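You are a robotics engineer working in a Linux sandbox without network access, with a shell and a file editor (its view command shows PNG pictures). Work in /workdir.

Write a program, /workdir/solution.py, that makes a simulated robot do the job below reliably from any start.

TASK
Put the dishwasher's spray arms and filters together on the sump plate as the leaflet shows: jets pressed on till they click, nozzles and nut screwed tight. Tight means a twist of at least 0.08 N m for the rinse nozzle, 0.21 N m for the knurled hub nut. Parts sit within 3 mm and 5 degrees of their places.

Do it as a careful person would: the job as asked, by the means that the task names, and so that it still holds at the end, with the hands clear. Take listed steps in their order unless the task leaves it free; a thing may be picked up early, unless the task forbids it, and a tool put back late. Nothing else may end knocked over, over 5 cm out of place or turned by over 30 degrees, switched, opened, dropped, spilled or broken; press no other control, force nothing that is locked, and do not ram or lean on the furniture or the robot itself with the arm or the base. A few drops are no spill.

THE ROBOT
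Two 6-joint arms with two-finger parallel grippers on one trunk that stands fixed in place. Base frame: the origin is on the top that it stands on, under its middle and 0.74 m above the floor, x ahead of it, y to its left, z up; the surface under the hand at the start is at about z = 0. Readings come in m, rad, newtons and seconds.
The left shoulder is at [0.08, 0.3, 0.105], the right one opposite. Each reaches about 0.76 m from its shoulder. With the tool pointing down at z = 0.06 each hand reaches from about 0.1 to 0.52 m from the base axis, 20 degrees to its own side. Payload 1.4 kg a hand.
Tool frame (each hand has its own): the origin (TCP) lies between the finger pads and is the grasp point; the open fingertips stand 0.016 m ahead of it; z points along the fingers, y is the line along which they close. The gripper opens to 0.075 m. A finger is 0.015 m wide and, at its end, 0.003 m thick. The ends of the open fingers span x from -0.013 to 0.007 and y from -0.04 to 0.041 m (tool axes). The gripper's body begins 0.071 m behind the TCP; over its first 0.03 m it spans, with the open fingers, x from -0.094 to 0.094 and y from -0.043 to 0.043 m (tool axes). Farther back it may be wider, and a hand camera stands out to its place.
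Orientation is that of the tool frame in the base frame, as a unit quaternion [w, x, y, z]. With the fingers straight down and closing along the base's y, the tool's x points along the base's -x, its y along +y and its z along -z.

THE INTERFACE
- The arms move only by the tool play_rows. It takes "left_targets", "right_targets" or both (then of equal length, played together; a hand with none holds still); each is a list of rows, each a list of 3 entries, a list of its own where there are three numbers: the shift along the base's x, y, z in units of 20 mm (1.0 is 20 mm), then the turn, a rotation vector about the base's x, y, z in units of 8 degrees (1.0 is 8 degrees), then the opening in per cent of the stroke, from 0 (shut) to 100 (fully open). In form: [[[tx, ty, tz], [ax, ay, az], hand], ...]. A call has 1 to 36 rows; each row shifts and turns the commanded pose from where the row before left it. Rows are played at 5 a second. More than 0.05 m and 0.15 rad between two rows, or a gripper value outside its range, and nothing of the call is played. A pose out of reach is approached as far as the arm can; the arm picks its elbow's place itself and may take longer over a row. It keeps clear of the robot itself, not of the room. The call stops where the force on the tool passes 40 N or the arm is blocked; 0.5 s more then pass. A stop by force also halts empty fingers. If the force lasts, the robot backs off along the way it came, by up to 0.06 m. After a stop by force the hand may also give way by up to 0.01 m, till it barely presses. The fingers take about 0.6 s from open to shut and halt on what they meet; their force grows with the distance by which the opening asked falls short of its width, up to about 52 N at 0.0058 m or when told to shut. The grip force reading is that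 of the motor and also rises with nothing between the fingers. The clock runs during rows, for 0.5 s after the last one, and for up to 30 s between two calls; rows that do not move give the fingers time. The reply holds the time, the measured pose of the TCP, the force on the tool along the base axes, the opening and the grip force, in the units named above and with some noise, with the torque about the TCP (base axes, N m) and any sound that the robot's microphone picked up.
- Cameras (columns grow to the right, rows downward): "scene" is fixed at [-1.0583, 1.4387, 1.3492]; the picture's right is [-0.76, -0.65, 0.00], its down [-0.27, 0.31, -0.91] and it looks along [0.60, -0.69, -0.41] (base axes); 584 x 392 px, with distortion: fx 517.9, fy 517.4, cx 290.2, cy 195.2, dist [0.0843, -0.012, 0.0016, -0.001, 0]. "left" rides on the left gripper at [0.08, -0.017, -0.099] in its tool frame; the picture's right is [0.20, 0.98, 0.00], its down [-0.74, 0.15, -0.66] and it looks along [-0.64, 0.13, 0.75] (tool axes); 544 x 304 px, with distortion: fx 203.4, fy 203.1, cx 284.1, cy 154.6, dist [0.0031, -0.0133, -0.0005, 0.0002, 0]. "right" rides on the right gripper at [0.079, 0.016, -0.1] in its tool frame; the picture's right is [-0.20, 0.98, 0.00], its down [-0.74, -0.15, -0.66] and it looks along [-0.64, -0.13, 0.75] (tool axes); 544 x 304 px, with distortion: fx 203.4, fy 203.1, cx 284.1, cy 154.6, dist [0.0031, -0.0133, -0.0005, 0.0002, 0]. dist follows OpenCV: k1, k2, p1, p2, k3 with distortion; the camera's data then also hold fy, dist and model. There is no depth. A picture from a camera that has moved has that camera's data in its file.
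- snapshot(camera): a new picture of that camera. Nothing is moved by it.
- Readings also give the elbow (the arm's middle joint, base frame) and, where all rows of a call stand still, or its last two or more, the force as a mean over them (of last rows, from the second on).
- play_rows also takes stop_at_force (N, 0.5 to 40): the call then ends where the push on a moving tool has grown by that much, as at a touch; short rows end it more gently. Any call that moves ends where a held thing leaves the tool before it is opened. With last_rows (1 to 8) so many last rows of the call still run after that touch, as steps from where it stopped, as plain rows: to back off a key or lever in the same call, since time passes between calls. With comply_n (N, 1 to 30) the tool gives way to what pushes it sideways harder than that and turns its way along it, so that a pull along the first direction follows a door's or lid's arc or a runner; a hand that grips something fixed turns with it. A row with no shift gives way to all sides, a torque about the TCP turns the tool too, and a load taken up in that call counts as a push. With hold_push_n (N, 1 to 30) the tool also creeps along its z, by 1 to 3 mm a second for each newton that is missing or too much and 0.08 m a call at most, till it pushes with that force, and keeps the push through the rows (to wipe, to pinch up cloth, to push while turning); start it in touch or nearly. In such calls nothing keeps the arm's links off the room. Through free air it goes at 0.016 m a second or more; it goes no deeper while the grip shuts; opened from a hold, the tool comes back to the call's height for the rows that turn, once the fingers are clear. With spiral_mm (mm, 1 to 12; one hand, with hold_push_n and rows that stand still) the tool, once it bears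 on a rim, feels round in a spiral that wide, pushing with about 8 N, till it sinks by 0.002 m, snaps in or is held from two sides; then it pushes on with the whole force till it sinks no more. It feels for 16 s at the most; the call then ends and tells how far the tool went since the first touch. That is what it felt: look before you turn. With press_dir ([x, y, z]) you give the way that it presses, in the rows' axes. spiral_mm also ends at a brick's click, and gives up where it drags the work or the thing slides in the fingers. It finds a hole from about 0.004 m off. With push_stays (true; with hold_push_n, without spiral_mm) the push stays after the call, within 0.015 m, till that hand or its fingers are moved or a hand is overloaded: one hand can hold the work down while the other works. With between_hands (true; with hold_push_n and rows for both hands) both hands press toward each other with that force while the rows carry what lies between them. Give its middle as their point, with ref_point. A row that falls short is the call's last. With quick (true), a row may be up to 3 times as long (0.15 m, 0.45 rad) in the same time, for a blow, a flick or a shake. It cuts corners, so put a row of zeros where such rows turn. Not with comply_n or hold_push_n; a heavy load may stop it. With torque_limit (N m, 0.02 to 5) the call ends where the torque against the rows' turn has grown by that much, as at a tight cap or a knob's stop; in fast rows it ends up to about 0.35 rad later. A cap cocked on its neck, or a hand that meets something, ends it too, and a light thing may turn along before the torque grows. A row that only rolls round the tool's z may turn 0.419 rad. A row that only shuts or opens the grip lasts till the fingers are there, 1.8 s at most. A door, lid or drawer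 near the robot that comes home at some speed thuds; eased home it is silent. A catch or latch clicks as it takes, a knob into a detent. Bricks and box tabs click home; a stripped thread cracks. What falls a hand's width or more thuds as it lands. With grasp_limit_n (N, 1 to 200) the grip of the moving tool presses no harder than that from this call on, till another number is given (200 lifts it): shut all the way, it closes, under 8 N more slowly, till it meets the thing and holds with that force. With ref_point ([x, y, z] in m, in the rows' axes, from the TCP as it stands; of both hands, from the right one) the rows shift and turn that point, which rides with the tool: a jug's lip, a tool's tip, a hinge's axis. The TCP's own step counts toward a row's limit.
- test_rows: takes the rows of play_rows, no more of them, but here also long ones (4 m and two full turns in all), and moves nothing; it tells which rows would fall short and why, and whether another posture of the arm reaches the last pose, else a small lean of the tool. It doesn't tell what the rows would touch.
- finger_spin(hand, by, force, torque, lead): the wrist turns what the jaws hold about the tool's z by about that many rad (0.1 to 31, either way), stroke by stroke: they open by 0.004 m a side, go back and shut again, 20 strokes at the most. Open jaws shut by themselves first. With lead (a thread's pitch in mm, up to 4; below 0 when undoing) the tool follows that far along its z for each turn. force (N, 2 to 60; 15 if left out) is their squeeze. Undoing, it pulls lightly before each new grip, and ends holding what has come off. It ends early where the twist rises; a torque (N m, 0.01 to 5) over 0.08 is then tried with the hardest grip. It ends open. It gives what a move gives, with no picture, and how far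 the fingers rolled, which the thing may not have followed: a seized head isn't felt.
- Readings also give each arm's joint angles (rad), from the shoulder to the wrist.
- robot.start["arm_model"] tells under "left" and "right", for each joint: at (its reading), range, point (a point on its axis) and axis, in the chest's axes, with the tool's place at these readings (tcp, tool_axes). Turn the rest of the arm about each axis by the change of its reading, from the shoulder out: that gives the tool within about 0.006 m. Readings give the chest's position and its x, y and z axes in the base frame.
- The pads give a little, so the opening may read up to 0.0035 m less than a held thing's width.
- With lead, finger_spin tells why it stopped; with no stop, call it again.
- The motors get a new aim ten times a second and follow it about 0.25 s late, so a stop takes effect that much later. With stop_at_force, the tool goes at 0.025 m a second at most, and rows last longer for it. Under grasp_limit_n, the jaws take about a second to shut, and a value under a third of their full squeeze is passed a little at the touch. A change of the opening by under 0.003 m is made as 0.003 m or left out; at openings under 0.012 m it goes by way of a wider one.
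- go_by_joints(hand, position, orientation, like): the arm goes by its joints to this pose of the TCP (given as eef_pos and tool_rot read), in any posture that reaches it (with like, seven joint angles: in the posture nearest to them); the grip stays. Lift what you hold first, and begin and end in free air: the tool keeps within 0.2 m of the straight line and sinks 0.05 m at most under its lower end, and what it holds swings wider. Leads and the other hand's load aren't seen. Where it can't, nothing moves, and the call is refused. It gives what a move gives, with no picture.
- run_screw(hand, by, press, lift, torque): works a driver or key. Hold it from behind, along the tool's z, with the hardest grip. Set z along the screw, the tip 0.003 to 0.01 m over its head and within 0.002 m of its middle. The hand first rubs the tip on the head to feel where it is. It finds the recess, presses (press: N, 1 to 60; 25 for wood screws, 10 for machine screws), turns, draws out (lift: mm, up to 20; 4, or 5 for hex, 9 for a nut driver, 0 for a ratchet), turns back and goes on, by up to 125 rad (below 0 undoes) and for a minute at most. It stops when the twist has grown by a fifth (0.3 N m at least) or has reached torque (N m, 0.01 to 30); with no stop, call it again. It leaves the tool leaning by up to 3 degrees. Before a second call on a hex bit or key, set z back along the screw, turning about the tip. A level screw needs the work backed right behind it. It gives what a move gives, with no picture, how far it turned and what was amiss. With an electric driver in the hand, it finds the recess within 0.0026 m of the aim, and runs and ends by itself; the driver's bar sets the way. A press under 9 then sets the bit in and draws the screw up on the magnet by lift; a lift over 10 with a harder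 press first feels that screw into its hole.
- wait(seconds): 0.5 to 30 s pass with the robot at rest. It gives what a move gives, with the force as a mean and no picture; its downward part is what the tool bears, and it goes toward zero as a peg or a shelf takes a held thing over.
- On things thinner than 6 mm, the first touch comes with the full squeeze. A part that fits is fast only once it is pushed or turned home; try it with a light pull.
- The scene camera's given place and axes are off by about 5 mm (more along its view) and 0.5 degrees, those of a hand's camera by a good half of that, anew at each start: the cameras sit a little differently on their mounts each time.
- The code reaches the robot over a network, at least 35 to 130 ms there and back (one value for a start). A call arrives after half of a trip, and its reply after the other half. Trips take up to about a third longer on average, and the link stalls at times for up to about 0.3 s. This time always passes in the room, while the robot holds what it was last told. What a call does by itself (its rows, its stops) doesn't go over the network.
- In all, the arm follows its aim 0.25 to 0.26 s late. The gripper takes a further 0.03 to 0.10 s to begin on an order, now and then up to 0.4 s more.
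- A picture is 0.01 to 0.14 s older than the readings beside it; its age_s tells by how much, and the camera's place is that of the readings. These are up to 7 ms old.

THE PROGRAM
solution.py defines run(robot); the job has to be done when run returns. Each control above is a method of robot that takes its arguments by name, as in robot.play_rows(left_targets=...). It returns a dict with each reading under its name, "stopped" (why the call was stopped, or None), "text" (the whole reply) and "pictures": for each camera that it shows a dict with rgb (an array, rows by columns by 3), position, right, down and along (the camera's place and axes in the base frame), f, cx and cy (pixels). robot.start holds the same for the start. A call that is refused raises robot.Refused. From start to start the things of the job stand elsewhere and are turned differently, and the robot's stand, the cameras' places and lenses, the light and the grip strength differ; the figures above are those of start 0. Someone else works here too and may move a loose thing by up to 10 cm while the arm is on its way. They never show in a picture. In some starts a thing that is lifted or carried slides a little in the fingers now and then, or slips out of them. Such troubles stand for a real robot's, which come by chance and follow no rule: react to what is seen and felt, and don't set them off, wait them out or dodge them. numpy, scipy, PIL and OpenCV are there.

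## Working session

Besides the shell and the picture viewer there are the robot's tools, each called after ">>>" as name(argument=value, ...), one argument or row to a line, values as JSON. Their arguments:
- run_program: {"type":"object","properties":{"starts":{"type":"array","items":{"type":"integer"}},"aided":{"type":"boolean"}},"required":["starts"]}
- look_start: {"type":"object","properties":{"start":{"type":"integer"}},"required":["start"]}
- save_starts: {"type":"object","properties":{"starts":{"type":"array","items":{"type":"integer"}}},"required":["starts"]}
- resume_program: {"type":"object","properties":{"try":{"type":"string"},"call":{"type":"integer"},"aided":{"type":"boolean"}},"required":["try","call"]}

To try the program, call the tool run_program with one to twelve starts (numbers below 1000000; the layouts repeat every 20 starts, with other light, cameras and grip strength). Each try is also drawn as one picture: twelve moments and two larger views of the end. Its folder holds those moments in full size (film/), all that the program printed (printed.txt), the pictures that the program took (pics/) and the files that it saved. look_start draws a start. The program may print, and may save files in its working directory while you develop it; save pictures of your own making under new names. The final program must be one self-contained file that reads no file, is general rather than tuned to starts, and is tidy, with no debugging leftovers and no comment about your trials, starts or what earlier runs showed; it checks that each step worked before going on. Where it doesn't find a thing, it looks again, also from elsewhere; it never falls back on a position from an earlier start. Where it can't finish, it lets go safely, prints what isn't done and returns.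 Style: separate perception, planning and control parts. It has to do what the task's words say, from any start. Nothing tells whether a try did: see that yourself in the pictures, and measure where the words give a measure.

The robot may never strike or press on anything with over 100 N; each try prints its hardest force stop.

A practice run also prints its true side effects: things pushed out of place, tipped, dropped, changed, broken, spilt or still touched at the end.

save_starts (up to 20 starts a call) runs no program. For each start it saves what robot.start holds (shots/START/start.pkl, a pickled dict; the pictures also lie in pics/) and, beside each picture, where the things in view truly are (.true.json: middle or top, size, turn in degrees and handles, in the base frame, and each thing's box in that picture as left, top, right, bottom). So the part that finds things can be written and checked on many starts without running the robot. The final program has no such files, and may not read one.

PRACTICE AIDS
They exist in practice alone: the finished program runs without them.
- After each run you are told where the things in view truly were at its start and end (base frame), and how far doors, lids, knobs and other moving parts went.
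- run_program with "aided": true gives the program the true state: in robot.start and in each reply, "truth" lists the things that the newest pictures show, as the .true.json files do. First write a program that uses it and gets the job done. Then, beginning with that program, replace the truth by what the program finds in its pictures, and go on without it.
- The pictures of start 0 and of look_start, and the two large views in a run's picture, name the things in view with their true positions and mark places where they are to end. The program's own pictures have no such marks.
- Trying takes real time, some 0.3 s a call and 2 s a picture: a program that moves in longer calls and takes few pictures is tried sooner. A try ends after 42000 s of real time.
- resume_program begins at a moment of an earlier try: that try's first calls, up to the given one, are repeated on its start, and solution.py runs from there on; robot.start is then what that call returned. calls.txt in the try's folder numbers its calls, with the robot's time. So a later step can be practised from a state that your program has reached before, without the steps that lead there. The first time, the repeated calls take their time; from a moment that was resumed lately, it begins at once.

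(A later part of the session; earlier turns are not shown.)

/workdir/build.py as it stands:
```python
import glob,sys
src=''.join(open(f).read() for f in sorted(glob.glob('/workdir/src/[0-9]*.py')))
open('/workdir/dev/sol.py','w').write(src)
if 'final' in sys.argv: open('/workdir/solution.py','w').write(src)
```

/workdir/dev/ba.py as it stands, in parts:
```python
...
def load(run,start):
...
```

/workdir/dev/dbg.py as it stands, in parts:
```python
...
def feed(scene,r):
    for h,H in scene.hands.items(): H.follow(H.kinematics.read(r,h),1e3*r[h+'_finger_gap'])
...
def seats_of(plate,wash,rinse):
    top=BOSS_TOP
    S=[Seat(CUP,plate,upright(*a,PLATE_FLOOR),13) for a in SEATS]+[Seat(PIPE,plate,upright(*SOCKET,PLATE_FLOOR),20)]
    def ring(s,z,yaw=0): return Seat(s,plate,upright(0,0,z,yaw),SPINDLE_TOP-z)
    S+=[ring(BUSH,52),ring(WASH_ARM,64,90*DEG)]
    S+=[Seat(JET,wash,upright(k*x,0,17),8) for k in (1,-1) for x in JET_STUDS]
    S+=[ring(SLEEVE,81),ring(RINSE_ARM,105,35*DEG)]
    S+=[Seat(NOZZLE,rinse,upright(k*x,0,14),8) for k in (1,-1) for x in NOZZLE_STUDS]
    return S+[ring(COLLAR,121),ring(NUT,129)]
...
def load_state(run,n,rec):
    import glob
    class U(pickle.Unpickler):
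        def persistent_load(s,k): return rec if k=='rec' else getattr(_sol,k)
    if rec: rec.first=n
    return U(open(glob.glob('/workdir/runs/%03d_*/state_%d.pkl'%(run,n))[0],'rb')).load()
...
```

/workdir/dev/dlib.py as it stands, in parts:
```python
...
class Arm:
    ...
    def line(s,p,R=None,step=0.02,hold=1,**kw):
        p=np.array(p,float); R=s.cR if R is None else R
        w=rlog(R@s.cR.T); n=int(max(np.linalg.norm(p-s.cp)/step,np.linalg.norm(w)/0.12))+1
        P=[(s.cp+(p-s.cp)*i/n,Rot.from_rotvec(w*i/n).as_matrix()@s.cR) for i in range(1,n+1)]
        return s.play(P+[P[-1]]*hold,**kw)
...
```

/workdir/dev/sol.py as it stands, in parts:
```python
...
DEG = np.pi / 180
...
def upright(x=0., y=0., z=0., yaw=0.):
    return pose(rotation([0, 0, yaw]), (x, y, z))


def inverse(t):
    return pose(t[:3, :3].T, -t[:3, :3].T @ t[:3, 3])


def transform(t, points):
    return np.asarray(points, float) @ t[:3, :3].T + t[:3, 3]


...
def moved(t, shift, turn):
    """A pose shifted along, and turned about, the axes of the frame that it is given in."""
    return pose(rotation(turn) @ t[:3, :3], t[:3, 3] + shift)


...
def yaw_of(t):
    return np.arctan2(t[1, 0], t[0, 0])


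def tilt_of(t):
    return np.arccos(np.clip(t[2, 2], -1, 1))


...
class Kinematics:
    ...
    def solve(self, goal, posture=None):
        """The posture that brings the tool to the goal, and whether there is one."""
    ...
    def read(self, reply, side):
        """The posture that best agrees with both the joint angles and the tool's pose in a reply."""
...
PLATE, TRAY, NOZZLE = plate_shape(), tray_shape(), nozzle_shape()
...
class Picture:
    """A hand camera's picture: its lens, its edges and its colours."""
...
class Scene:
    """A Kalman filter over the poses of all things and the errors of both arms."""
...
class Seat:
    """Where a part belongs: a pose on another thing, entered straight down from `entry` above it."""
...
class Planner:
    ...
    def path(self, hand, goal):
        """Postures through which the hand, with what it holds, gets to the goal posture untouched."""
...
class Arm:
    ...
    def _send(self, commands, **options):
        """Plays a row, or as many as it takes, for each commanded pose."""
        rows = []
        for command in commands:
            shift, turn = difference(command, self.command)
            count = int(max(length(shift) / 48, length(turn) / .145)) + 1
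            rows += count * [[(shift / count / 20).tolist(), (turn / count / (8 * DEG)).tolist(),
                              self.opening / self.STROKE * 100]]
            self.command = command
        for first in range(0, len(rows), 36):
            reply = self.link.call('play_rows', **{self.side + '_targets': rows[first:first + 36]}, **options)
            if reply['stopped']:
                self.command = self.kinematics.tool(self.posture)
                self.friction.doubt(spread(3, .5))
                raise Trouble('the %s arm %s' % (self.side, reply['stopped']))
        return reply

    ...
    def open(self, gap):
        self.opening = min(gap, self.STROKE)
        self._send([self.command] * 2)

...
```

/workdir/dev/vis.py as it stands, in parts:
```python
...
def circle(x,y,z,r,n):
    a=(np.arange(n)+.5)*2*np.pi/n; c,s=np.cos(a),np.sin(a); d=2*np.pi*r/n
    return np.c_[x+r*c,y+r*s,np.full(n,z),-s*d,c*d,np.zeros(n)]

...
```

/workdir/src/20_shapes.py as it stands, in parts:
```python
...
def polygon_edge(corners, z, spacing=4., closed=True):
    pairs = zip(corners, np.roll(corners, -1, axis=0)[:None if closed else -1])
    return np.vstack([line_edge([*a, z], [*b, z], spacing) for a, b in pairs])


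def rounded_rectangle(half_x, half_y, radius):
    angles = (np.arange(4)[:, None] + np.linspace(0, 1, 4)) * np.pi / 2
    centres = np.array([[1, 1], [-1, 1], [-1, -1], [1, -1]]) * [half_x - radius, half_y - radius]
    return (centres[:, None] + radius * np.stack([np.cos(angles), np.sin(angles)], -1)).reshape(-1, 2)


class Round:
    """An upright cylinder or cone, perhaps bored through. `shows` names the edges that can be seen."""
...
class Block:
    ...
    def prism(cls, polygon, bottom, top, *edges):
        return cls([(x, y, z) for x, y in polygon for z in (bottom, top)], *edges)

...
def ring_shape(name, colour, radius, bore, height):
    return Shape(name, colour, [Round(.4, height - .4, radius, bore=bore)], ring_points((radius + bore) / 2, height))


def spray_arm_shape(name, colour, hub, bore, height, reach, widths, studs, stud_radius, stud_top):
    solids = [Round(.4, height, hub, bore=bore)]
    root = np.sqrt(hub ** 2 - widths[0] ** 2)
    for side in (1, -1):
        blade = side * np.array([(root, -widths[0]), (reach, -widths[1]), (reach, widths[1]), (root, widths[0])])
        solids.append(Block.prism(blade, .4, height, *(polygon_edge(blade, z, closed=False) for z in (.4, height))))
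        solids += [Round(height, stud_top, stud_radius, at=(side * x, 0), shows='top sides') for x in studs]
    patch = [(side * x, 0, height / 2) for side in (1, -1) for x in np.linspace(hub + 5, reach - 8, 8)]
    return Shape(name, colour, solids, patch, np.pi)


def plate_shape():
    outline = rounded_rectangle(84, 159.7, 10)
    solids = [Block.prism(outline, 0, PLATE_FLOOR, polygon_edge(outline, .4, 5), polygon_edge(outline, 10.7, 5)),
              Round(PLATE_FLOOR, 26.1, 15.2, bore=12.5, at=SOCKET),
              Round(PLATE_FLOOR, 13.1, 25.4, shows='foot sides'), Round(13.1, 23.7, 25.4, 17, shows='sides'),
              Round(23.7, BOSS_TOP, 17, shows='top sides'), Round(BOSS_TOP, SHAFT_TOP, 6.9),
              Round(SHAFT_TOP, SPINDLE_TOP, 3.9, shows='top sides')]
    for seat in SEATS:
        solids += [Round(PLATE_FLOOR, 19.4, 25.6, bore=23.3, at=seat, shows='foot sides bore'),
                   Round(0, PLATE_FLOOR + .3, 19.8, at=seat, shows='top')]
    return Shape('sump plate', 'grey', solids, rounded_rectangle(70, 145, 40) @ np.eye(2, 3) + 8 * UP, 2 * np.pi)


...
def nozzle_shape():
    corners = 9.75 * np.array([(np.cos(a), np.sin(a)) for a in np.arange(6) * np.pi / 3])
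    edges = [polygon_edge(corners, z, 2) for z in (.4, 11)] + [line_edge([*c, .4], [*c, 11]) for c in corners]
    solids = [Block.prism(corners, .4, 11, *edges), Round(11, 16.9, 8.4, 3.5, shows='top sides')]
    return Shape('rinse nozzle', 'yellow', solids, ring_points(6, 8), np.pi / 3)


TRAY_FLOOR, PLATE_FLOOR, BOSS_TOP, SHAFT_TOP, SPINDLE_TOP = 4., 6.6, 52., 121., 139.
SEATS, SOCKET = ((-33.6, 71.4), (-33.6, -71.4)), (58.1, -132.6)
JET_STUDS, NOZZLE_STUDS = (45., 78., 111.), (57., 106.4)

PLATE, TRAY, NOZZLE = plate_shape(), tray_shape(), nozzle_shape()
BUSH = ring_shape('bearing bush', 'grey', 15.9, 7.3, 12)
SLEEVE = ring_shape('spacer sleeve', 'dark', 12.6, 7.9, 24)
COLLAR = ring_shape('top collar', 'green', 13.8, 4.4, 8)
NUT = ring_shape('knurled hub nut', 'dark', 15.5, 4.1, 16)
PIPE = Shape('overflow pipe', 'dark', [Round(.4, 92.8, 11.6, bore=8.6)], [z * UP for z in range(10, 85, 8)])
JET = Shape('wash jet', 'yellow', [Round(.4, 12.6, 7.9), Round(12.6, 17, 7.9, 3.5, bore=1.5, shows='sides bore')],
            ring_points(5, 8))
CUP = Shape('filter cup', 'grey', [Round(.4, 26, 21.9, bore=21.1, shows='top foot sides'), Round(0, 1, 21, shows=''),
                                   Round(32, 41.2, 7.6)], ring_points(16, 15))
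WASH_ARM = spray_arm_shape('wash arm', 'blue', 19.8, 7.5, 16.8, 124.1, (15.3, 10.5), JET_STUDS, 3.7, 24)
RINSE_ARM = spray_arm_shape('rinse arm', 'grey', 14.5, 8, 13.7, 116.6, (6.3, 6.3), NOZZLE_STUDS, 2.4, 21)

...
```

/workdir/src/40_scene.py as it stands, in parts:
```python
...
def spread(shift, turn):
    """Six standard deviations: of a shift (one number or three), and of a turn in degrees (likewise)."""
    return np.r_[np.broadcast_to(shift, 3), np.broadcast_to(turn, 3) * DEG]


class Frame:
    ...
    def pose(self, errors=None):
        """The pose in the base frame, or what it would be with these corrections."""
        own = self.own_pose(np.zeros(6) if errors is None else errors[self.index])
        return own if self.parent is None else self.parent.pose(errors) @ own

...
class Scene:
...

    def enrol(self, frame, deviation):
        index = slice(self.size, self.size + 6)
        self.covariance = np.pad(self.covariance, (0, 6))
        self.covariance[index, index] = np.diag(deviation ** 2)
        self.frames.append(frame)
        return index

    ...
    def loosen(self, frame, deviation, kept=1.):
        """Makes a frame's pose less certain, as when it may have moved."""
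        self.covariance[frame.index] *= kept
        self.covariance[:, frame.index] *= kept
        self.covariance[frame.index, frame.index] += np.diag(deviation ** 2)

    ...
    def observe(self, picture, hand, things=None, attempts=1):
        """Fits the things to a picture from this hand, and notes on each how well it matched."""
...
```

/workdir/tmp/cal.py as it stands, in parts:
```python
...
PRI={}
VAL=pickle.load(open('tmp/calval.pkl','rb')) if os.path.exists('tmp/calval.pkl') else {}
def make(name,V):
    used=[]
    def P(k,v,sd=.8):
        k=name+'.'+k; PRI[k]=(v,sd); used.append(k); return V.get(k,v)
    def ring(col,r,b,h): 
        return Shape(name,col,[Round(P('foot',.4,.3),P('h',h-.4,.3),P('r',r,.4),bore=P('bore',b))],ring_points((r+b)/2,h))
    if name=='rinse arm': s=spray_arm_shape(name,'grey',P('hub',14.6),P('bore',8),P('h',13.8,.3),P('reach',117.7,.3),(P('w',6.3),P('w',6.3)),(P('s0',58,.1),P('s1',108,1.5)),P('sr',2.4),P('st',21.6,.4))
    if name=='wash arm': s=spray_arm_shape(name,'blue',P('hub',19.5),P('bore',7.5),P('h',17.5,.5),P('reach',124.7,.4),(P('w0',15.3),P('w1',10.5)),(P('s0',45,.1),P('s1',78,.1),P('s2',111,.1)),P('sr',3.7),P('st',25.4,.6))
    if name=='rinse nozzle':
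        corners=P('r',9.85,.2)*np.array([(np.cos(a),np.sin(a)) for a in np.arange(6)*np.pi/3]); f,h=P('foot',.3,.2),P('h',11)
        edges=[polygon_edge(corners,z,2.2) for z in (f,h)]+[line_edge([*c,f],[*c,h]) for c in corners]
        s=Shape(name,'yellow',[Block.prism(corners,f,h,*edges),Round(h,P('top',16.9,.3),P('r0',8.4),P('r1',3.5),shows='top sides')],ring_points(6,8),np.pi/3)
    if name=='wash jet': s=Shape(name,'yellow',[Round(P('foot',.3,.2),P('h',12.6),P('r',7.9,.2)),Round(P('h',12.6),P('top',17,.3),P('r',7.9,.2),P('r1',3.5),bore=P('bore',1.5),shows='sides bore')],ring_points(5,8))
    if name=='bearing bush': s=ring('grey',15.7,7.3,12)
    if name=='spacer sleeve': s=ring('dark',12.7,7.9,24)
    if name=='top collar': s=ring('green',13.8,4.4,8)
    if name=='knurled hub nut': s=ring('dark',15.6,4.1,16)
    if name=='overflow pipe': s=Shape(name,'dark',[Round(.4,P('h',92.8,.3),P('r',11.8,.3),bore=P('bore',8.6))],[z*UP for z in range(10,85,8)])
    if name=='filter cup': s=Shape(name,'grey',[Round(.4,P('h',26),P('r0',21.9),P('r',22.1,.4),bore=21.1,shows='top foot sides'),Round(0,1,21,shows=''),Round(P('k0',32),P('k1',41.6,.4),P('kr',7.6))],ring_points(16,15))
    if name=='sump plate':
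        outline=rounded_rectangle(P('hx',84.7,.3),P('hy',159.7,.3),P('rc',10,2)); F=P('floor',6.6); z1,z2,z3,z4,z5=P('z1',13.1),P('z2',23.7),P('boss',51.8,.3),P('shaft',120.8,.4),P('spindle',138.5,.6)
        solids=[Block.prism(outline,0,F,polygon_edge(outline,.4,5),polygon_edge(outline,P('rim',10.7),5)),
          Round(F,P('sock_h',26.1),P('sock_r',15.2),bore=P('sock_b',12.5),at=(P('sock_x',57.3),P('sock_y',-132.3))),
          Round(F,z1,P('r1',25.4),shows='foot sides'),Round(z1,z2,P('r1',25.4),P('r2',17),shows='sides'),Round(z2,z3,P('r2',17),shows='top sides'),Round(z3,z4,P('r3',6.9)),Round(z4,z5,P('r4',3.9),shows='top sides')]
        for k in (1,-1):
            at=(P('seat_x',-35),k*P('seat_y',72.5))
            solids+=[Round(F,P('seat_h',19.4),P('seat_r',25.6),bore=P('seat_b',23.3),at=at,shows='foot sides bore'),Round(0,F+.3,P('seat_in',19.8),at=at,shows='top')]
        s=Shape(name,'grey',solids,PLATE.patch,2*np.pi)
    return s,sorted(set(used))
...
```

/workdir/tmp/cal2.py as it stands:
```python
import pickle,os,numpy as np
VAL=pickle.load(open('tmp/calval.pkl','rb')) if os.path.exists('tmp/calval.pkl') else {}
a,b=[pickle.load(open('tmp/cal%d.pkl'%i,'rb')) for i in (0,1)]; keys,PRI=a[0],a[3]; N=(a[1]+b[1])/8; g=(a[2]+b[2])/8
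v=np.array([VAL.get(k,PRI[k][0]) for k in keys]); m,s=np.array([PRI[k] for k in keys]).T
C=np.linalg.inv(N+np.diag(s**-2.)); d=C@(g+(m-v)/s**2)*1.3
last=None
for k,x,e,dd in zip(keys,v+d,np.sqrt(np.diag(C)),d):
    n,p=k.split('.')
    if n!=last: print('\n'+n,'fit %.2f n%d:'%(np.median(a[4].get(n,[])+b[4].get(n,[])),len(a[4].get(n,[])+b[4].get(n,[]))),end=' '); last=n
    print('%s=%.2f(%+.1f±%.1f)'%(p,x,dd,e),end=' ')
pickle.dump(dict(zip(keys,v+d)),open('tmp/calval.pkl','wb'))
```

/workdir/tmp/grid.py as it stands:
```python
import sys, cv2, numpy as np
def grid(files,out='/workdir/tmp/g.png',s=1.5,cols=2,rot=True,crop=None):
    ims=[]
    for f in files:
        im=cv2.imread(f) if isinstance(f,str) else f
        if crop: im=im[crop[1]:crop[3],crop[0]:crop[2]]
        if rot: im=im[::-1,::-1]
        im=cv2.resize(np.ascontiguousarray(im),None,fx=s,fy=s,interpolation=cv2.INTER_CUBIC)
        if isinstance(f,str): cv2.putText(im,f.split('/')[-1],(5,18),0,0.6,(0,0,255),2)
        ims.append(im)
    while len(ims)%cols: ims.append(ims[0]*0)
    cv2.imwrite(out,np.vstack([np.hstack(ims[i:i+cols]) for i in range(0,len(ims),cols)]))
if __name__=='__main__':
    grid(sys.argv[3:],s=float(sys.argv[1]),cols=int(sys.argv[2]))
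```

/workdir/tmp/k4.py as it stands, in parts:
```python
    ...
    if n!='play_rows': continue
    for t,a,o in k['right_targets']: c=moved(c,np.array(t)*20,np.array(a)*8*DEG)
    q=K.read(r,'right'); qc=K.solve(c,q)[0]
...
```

```bash
cd /workdir; python3 - <<'EOF'
import re
p='src/20_shapes.py'; s=open(p).read()
s=s.replace("""def spray_arm_shape(name, colour, hub, bore, height, reach, widths, studs, stud_radius, stud_top):
    solids = [Round(.4, height, hub, bore=bore)]""","""def spray_arm_shape(name, colour, hub, bore, foot, height, reach, widths, studs, stud_radius, stud_top):
    solids = [Round(foot, height, hub, bore=bore)]""")
s=s.replace("Block.prism(blade, .4, height, *(polygon_edge(blade, z, closed=False) for z in (.4, height))))","Block.prism(blade, foot, height, *(polygon_edge(blade, z, closed=False) for z in (foot, height))))")
s=s.replace("19.8, 7.5, 16.8, 124.1","19.8, 7.5, 1.4, 17.6, 124.1").replace("14.5, 8, 13.7, 116.6","14.5, 8, .4, 13.7, 116.6")
open(p,'w').write(s)
p='tmp/cal.py'; s=open(p).read()
s=s.replace("P('bore',8),P('h',13.8,.3)","P('bore',8),P('foot',.4),P('h',13.7,.1)").replace("P('bore',7.5),P('h',17.5,.5)","P('bore',7.5),P('foot',1.4),P('h',17.6,.1)")
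open(p,'w').write(s)
import pickle
V=pickle.load(open('tmp/calval.pkl','rb')); V.update({'wash arm.h':17.6,'wash arm.st':25.4,'rinse arm.h':13.7,'rinse arm.st':21.4,'rinse arm.foot':.2,'rinse arm.s1':106.6}); pickle.dump(V,open('tmp/calval.pkl','wb'))
EOF
python3 build.py; export OMP_NUM_THREADS=1 OPENBLAS_NUM_THREADS=1; for i in 1 2 3 4; do (python3 tmp/cal.py 0 & python3 tmp/cal.py 1; wait); python3 tmp/cal2.py > tmp/cal.txt; grep "rinse arm" tmp/cal.txt; done; cat tmp/cal.txt
```

```text
rinse arm fit 0.44 n84: bore=7.93(-0.0±0.1) foot=0.21(+0.0±0.1) h=13.72(+0.0±0.1) hub=14.66(+0.0±0.1) reach=117.53(-0.0±0.2) s0=58.03(+0.0±0.1) s1=106.56(-0.0±0.2) sr=2.29(+0.0±0.0) st=21.40(+0.0±0.1) w=6.27(+0.0±0.0) 
rinse arm fit 0.44 n84: bore=7.92(-0.0±0.1) foot=0.21(-0.0±0.1) h=13.72(-0.0±0.1) hub=14.66(+0.0±0.1) reach=117.52(-0.0±0.2) s0=58.03(+0.0±0.1) s1=106.50(-0.1±0.2) sr=2.29(+0.0±0.0) st=21.39(-0.0±0.1) w=6.27(-0.0±0.0) 
rinse arm fit 0.44 n84: bore=7.90(-0.0±0.1) foot=0.21(+0.0±0.1) h=13.72(-0.0±0.1) hub=14.67(+0.0±0.1) reach=117.52(-0.0±0.2) s0=58.02(-0.0±0.1) s1=106.49(-0.0±0.2) sr=2.29(+0.0±0.0) st=21.39(+0.0±0.1) w=6.27(+0.0±0.0) 
rinse arm fit 0.44 n84: bore=7.90(-0.0±0.1) foot=0.22(+0.0±0.1) h=13.72(+0.0±0.1) hub=14.66(-0.0±0.1) reach=117.51(-0.0±0.2) s0=58.03(+0.0±0.1) s1=106.46(-0.0±0.2) sr=2.30(+0.0±0.0) st=21.41(+0.0±0.1) w=6.27(+0.0±0.0) 

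bearing bush fit 0.46 n45: bore=7.42(+0.0±0.1) foot=0.44(+0.0±0.2) h=11.59(-0.0±0.2) r=15.81(+0.0±0.1) 
filter cup fit 0.45 n93: h=25.77(+0.0±0.2) k0=32.29(+0.0±0.3) k1=40.78(-0.0±0.2) kr=7.76(+0.0±0.0) r=21.45(-0.0±0.1) r0=22.62(+0.0±0.1) 
knurled hub nut fit 0.41 n61: bore=3.75(+0.0±0.1) foot=0.51(+0.0±0.2) h=15.52(-0.0±0.2) r=15.22(+0.0±0.1) 
overflow pipe fit 0.54 n61: bore=8.42(+0.0±0.1) h=92.62(+0.0±0.2) r=11.57(-0.0±0.0) 
rinse arm fit 0.44 n84: bore=7.90(-0.0±0.1) foot=0.22(+0.0±0.1) h=13.72(+0.0±0.1) hub=14.66(-0.0±0.1) reach=117.51(-0.0±0.2) s0=58.03(+0.0±0.1) s1=106.46(-0.0±0.2) sr=2.30(+0.0±0.0) st=21.41(+0.0±0.1) w=6.27(+0.0±0.0) 
rinse nozzle fit 0.26 n37: foot=0.25(-0.0±0.2) h=11.07(+0.0±0.2) r=9.74(-0.0±0.1) r0=8.99(-0.0±0.2) r1=3.42(+0.0±0.1) top=16.99(+0.0±0.2) 
spacer sleeve fit 0.61 n78: bore=7.11(-0.0±0.1) foot=0.57(+0.0±0.2) h=23.45(-0.0±0.2) r=12.61(+0.0±0.0) 
sump plate fit 0.50 n109: boss=51.64(-0.0±0.2) floor=6.89(+0.1±0.1) hx=84.30(+0.0±0.1) hy=159.69(-0.0±0.2) r1=25.23(+0.0±0.1) r2=16.79(-0.0±0.1) r3=6.87(+0.0±0.0) r4=3.83(+0.0±0.0) rc=7.95(-0.1±0.5) rim=10.60(-0.0±0.1) seat_b=23.53(+0.0±0.1) seat_h=20.07(+0.1±0.2) seat_in=19.15(-0.0±0.2) seat_r=26.36(+0.0±0.1) seat_x=-35.51(-0.0±0.1) seat_y=72.18(+0.0±0.1) shaft=120.98(-0.0±0.2) sock_b=12.92(+0.1±0.2) sock_h=26.14(+0.1±0.2) sock_r=15.85(+0.0±0.1) sock_x=58.11(+0.0±0.2) sock_y=-132.33(+0.0±0.2) spindle=138.78(+0.0±0.2) z1=13.06(+0.0±0.7) z2=23.62(-0.0±0.8) 
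top collar fit 0.58 n61: bore=3.89(+0.0±0.1) foot=0.60(+0.0±0.2) h=7.44(-0.0±0.2) r=13.52(-0.0±0.1) 
wash arm fit 0.51 n84: bore=7.67(+0.0±0.1) foot=1.71(+0.0±0.1) h=17.59(+0.0±0.1) hub=19.76(+0.0±0.1) reach=124.40(-0.0±0.2) s0=45.02(-0.0±0.1) s1=78.01(+0.0±0.1) s2=110.99(+0.0±0.1) sr=3.83(-0.0±0.0) st=25.33(-0.0±0.1) w0=15.47(+0.0±0.1) w1=10.59(-0.0±0.1) 
wash jet fit 0.55 n312: bore=1.48(+0.0±0.0) foot=0.41(-0.0±0.1) h=12.70(-0.0±0.1) r=7.85(-0.0±0.0) r1=3.68(-0.0±0.1) top=17.08(-0.0±0.1) 
```

```bash
cd /workdir; python3 - <<'EOF'
p='src/20_shapes.py'; s=open(p).read()
def rep(a,b):
    global s
    assert a in s,a
    s=s.replace(a,b)
rep("rounded_rectangle(84, 159.7, 10)","rounded_rectangle(84.3, 159.7, 8)")
rep("polygon_edge(outline, 10.7, 5)","polygon_edge(outline, 10.6, 5)")
rep("26.1, 15.2, bore=12.5","26.1, 15.8, bore=12.9")
rep("13.1, 25.4, shows='foot sides'), Round(13.1, 23.7, 25.4, 17,","13.1, 25.2, shows='foot sides'), Round(13.1, 23.6, 25.2, 16.8,")
rep("Round(23.7, BOSS_TOP, 17,","Round(23.6, 51.6, 16.8,"); rep("Round(BOSS_TOP, SHAFT_TOP, 6.9)","Round(51.6, 121, 6.9)"); rep("Round(SHAFT_TOP, SPINDLE_TOP, 3.9,","Round(121, SPINDLE_TOP, 3.85,")
rep("19.4, 25.6, bore=23.3","20, 26.3, bore=23.5"); rep("+ .3, 19.8","+ .3, 19.2")
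rep("TRAY_FLOOR, PLATE_FLOOR, BOSS_TOP, SHAFT_TOP, SPINDLE_TOP = 4., 6.6, 52., 121., 139.","TRAY_FLOOR, PLATE_FLOOR, SPINDLE_TOP = 4., 7., 138.8")
rep("((-33.6, 71.4), (-33.6, -71.4)), (58.1, -132.6)","((-35.5, 72.2), (-35.5, -72.2)), (58., -132.3)")
rep("(57., 106.4)","(58., 106.3)")
rep("corners = 9.75","corners = 9.8"); rep("Round(11, 16.9, 8.4, 3.5","Round(11, 17, 8.8, 3.4")
rep("'grey', 15.9, 7.3, 12","'grey', 15.8, 7.4, 12"); rep("12.6, 7.9, 24","12.6, 7.2, 24"); rep("13.8, 4.4, 8","13.55, 3.9, 8"); rep("15.5, 4.1, 16","15.25, 3.8, 16")
rep("Round(.4, height - .4, radius, bore=bore)","Round(.5, height - .5, radius, bore=bore)")
rep("Round(.4, 92.8, 11.6, bore=8.6)","Round(.4, 92.6, 11.6, bore=8.4)")
rep("Round(.4, 12.6, 7.9), Round(12.6, 17, 7.9, 3.5,","Round(.4, 12.7, 7.85), Round(12.7, 17, 7.85, 3.7,")
rep("Round(.4, 26, 21.9, bore=21.1,","Round(.4, 25.8, 22.4, 21.6, bore=21,"); rep("Round(32, 41.2, 7.6)","Round(32.3, 41, 7.7)")
rep("19.8, 7.5, 1.4, 17.6, 124.1, (15.3, 10.5), JET_STUDS, 3.7, 24)","19.8, 7.6, 1.7, 17.6, 124.4, (15.5, 10.6), JET_STUDS, 3.8, 25.3)")
rep("14.5, 8, .4, 13.7, 116.6, (6.3, 6.3), NOZZLE_STUDS, 2.4, 21)","14.7, 7.9, .3, 13.7, 117.5, (6.3, 6.3), NOZZLE_STUDS, 2.3, 21.4)")
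open(p,'w').write(s)
p='dev/dbg.py'; s=open(p).read(); s=s.replace("    top=BOSS_TOP\n",""); open(p,'w').write(s)
EOF
python3 build.py; cat > tmp/fr2.py <<'EOF'
import sys; sys.path.insert(0,'dev')
from dbg import *
import matplotlib; matplotlib.use('Agg'); import matplotlib.pyplot as plt
job=load_state(18,483,None)[0]; A=job.arms['right']; K=A.kinematics; cmd=A.command
print(A.friction.lags*1e3)
log=pickle.load(open('runs/019_start1/log.pkl','rb')); q=A.posture; D=[];Q=[];C=[]
for n,k,r in log[1:]:
    if n!='play_rows': continue
    for row in k['right_targets']: cmd=moved(cmd,np.array(row[0])*20,np.array(row[1])*8*DEG)
    q=K.read(r,'right'); c=K.solve(cmd,q)[0]; Q.append(q); C.append(c)
Q=np.array(Q)*1e3;C=np.array(C)*1e3; s=slice(45,150)
fig,ax=plt.subplots(6,2,figsize=(16,11),gridspec_kw={'width_ratios':[3,1]})
for j in range(6):
    ax[j,0].plot(Q[s,j],'.-'); ax[j,0].plot(C[s,j],'r.-',lw=.5); ax[j,1].plot(np.diff(Q[:,j])[s],(C-Q)[1:,j][s],'.'); ax[j,1].set_xlim(-15,15); ax[j,1].grid()
plt.tight_layout(); plt.savefig('tmp/g.png',dpi=85)
EOF
python3 tmp/fr2.py
```

```text
Traceback (most recent call last):
  File "/workdir/tmp/fr2.py", line 3, in <module>
    import matplotlib; matplotlib.use('Agg'); import matplotlib.pyplot as plt
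    ^^^^^^^^^^^^^^^^^
ModuleNotFoundError: No module named 'matplotlib'
```

View /workdir/tmp/g.png

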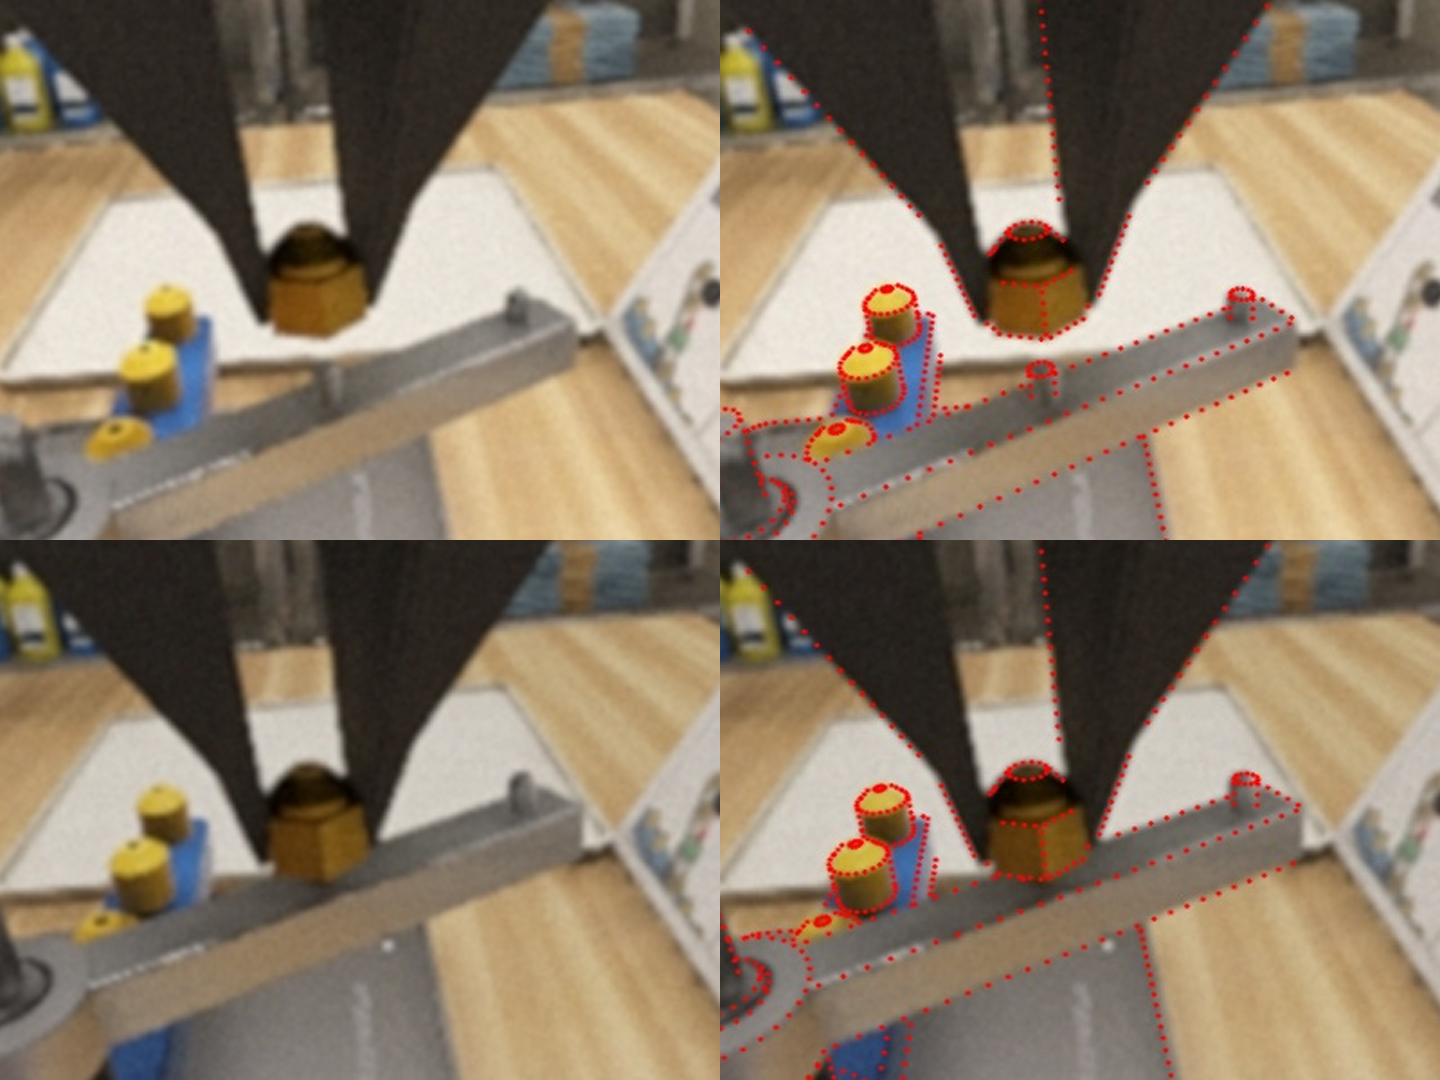

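```bash
cd /workdir; cat > tmp/plot.py <<'EOF'
import cv2,numpy as np
def panel(series,w=900,h=150,xlim=None,lines=True):
    im=np.full((h,w,3),255,'u1'); X=np.concatenate([s[0] for s in series]); Y=np.concatenate([s[1] for s in series])
    x0,x1=xlim or (X.min(),X.max()); y0,y1=Y.min(),Y.max()+1e-9
    f=lambda x,y:(int((x-x0)/(x1-x0)*(w-10)+5),int(h-5-(y-y0)/(y1-y0)*(h-10)))
    cv2.line(im,f(x0,0),f(x1,0),(200,200,200)); cv2.line(im,f(0,y0),f(0,y1),(200,200,200))
    for (x,y),c in zip(series,[(200,0,0),(0,0,255),(0,150,0)]):
        P=[f(a,b) for a,b in zip(x,y)]
        for p in P: cv2.circle(im,p,2,c,-1)
        if lines: cv2.polylines(im,[np.array(P)],False,c,1,cv2.LINE_AA)
    cv2.putText(im,'%.1f..%.1f'%(y0,y1),(5,12),0,.4,(0,0,0)); cv2.rectangle(im,(0,0),(w-1,h-1),(0,0,0)); return im
EOF
python3 - <<'EOF'
s=open('tmp/fr2.py').read()
s=s.replace("import matplotlib; matplotlib.use('Agg'); import matplotlib.pyplot as plt","from plot import panel")
s=s[:s.index('fig,ax')]+"""x=np.arange(len(Q))[s]
cv2.imwrite('tmp/g.png',np.vstack([np.hstack([panel([(x,Q[s,j]),(x,C[s,j])]),panel([(np.diff(Q[:,j])[s],(C-Q)[1:,j][s])],300,xlim=(-15,15),lines=False)]) for j in range(6)]))
"""
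open('tmp/fr2.py','w').write(s)
EOF
python3 tmp/fr2.py
```

```text
[2.23 6.84 8.62 6.24 1.64 2.65]
```

View /workdir/tmp/g.png

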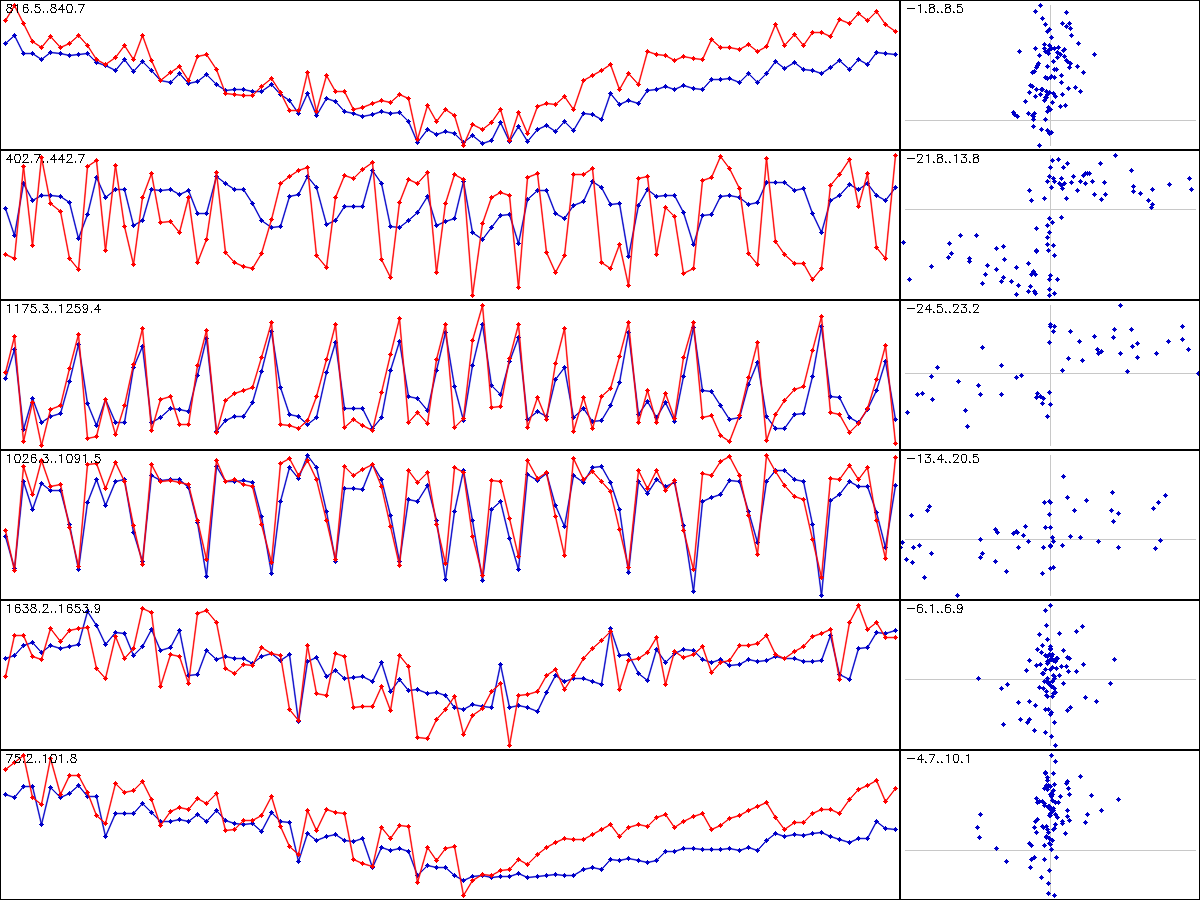

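```bash
cd /workdir; python3 - <<'EOF'
p='src/40_scene.py'; s=open(p).read()
a="""    def enrol(self, frame, deviation):"""
b='''    def remember(self):
        """The present state, for `recall` to return to."""
        return self.covariance.copy(), list(self.things), [(frame, dict(vars(frame))) for frame in self.frames]

    def recall(self, memory):
        covariance, things, states = memory
        self.covariance, self.things, self.frames = covariance.copy(), list(things), [frame for frame, _ in states]
        for frame, state in states:
            vars(frame).update(state)

'''
s=s.replace(a,b+a); open(p,'w').write(s)
EOF
python3 build.py; cat >> dev/dbg.py <<'EOF'
def replay(run,start=None):
    """yields (index,name,args,reply,picture or None)"""
    import glob,os
    d=glob.glob('/workdir/runs/%03d_start%s'%(run,'*' if start is None else start))[0]; log=pickle.load(open(d+'/log.pkl','rb'))
    files=sorted((f for f in glob.glob(d+'/pics/*.png') if '/000_' not in f and 'scene' not in f),key=lambda f:int(os.path.basename(f).split('_')[0]))
    n=sum(x[0]=='snapshot' for x in log); files=iter(files[len(files)-n:])
    for i,(name,k,r) in enumerate(log):
        yield i,name,k,r,(Picture({**r['pictures'][k['camera']],'rgb':cv2.imread(next(files))[:,:,::-1]}) if name=='snapshot' else None)
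EOF
cat > tmp/v1.py <<'EOF'
import sys; sys.path.insert(0,'dev')
from dbg import *
job,plate,seats,k,c,plan=load_state(18,483,None); sc=job.scene; H=sc.hands['right']; rinse=seats[13].on; seat=Seat(NOZZLE,rinse,upright(58,0,14),8)
for t in (plate,rinse): sc.loosen(t,spread((1,1,.5),.2))
for i,n,k,r,pic in replay(19):
    if pic is None:
        if i: feed(sc,r)
        continue
    T=[t for t in r['truth'] if t['name']=='rinse arm'][0]; rel=lambda: transform(inverse(seat.pose()),c.place)
    if rel()[2]<8:
        m=sc.remember(); a=rel(); sc.loosen(rinse,spread((1,.5,1),(.5,4,1)))
        sc.observe(pic,H,sc.things+[H.fingers],2); b=rel()
        print(i,'before',a,'after',b,'tilt',round(tilt_of(rinse.pose())/DEG,1),'true',T['tilt'],'fit',round(rinse.fit,2)); sc.recall(m)
    elif T['centre'][2]<.119:
        sc.loosen(rinse,spread((.4,.4,.05),(.1,.1,1.5))); sc.observe(pic,H,sc.things+[H.fingers]); print('      hover',rel(),rinse.place,round(yaw_of(rinse.pose())/DEG,1),T['yaw'],round(rinse.fit,2),round(c.fit,2)) if i%5==0 else 0
EOF
python3 tmp/v1.py; grep press runs/013_start1/printed.txt | cut -c1-150
```

```text
10 before [ 1.1  -0.85  2.34] after [ 0.23 -0.29  3.09] tilt 0.7 true 1 fit 0.5
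25 before [-3.87 -0.31  5.36] after [-5.31  0.51  8.07] tilt 2.8 true 2 fit 0.59
35 before [-1.78  0.66  5.25] after [-3.76 -0.34  9.6 ] tilt 5.0 true 3 fit 0.53
41 before [-1.26  0.08  5.63] after [-3.33 -0.5   9.32] tilt 4.9 true 3 fit 0.58
51 before [-0.47  0.39  3.77] after [-0.   -0.21  2.92] tilt 0.3 true 1 fit 0.58
66 before [-1.95 11.94  6.47] after [-1.58 11.27  6.43] tilt 0.5 true 1 fit 0.33
76 before [-0.94  2.84  6.45] after [-2.34  3.36  9.85] tilt 4.5 true 2 fit 0.53
86 before [-1.2   2.13  4.52] after [-2.29  2.12  7.9 ] tilt 4.4 true 4 fit 0.52
96 before [0.04 1.78 2.84] after [-1.66  1.71  7.2 ] tilt 6.0 true 6 fit 0.54
106 before [-1.28  1.11  2.74] after [-2.7   0.54  6.91] tilt 5.8 true 6 fit 0.56
116 before [-0.73 -0.15  3.76] after [-2.73 -0.77  8.17] tilt 5.1 true 5 fit 0.54
126 before [-1.04 -1.12  4.45] after [-2.49 -0.93  6.98] tilt 3.5 true 4 fit 0.51
134 before [ 0.   -1.77  2.32] after [-1.64 -2.53  7.9 ] tilt 6.9 true 7 fit 0.59
141 before [-0.53 -3.39  3.1 ] after [-2.15 -2.8   7.39] tilt 5.8 true 6 fit 0.53
148 before [-0.41 -1.81  5.87] after [-1.54 -2.87  7.27] tilt 3.1 true 3 fit 0.58
      hover [-0.82 -2.84 12.85] [319.35 -18.6  106.51] 36.9 37.0 0.59 0.41
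156 before [-1.54 -2.11  6.93] after [-1.92 -3.37  7.97] tilt 1.9 true 1 fit 0.56
166 before [-0.93 -1.43  6.35] after [-1.43 -2.24  7.46] tilt 2.3 true 2 fit 0.53
176 before [ 0.52 -0.95  4.68] after [-1.03 -1.47  8.78] tilt 6.3 true 4 fit 0.55
186 before [-0.65 -0.51  4.46] after [-0.68 -0.03  4.28] tilt 0.2 true 0 fit 0.54
196 before [0.83 0.51 3.02] after [-1.05  0.97  6.54] tilt 4.9 true 6 fit 0.55
206 before [-0.85  1.21  4.4 ] after [-0.38 -0.28  3.85] tilt 0.6 true 0 fit 0.51
   press 6 [-0.16 -0.03  1.55] F [-1.1  1.5  2.4] [319. -66.] z[79. 99.] yaw -152.0 tilt 6 1.] yaw -91.0 tilt 4 []
   press 9 [-0.31 -0.22  0.82] F [ 3.7 -3.6 10.7] [320. -67.] z[79. 98.] yaw -152.0 tilt 5 2.] yaw -91.0 tilt 5 []
   press 12 [-0.51  0.3  -0.74] F [ 1.4 -2.5 14.3] [319. -66.] z[78. 97.] yaw -152.0 tilt 5 2.] yaw -91.0 tilt 5 ['heard: snap']
   press 6 [0.03 0.79 2.29] F [ 0.7 -1.7  4.3] [320. -99.] z[77. 95.] yaw -151.0 tilt 5 2.] yaw -90.0 tilt 5 []
   press 9 [-0.93  0.07  0.79] F [ 1.8 -2.8  9.3] [320. -99.] z[76. 95.] yaw -151.0 tilt 5 3.] yaw -90.0 tilt 5 []
   press 12 [-0.32  0.27 -0.47] F [-0.1 -1.3 10.9] [320. -99.] z[75. 94.] yaw -151.0 tilt 5 4.] yaw -90.0 tilt 6 []
   press 15 [-0.24  0.38 -2.51] F [-0.4  0.2 14.8] [320. -99.] z[73. 92.] yaw -151.0 tilt 6 5.] yaw -90.0 tilt 6 ['heard: snap']
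   press 6 [-0.4   0.62  2.19] F [-2.2  3.2  1.1] [ 320. -132.] z[74. 92.] yaw 164.0 tilt 6 2.] yaw -90.0 tilt 5 []
   press 9 [-0.24  1.   -0.79] F [ 1.5 -2.8  7.5] [ 320. -132.] z[71. 90.] yaw 164.0 tilt 6 5.] yaw -90.0 tilt 6 []
   press 12 [-0.13  1.18 -2.26] F [ 1.8 -2.5 11.8] [ 320. -132.] z[70. 89.] yaw 164.0 tilt 6 6.] yaw -90.0 tilt 7 []
   press 15 [-0.9   0.76 -4.09] F [ 1.7 -2.  14.7] [ 320. -133.] z[69. 88.] yaw 164.0 tilt 6 7.] yaw -90.0 tilt 7 []
   press 18 [-0.76  1.29 -6.03] F [-1.3  1.3 16.1] [ 320. -132.] z[68. 87.] yaw 165.0 tilt 7 8.] yaw -90.0 tilt 8 ['heard: snap']
```

```bash
cd /workdir
python3 - <<'EOF'
import sys; sys.path.insert(0,'dev'); sys.path.insert(0,'tmp')
from dbg import *
from grid import grid
ims=[]
for s in (0,2,4,6,10,17):
    P=[(k['camera'],p) for i,n,k,r,p in replay(7,s) if p]
    if s==0: print([a for a,b in P])
    L=[p for a,p in P if a=='left']; R=[p for a,p in P if a=='right']
    ims+=[x.rgb[:,:,::-1].astype('u1') for x in (L[0],L[4],R[0])]
grid(ims,s=.9,cols=3)
EOF
```

```text
['left', 'left', 'left', 'left', 'left', 'right', 'right', 'right', 'right', 'right']
```

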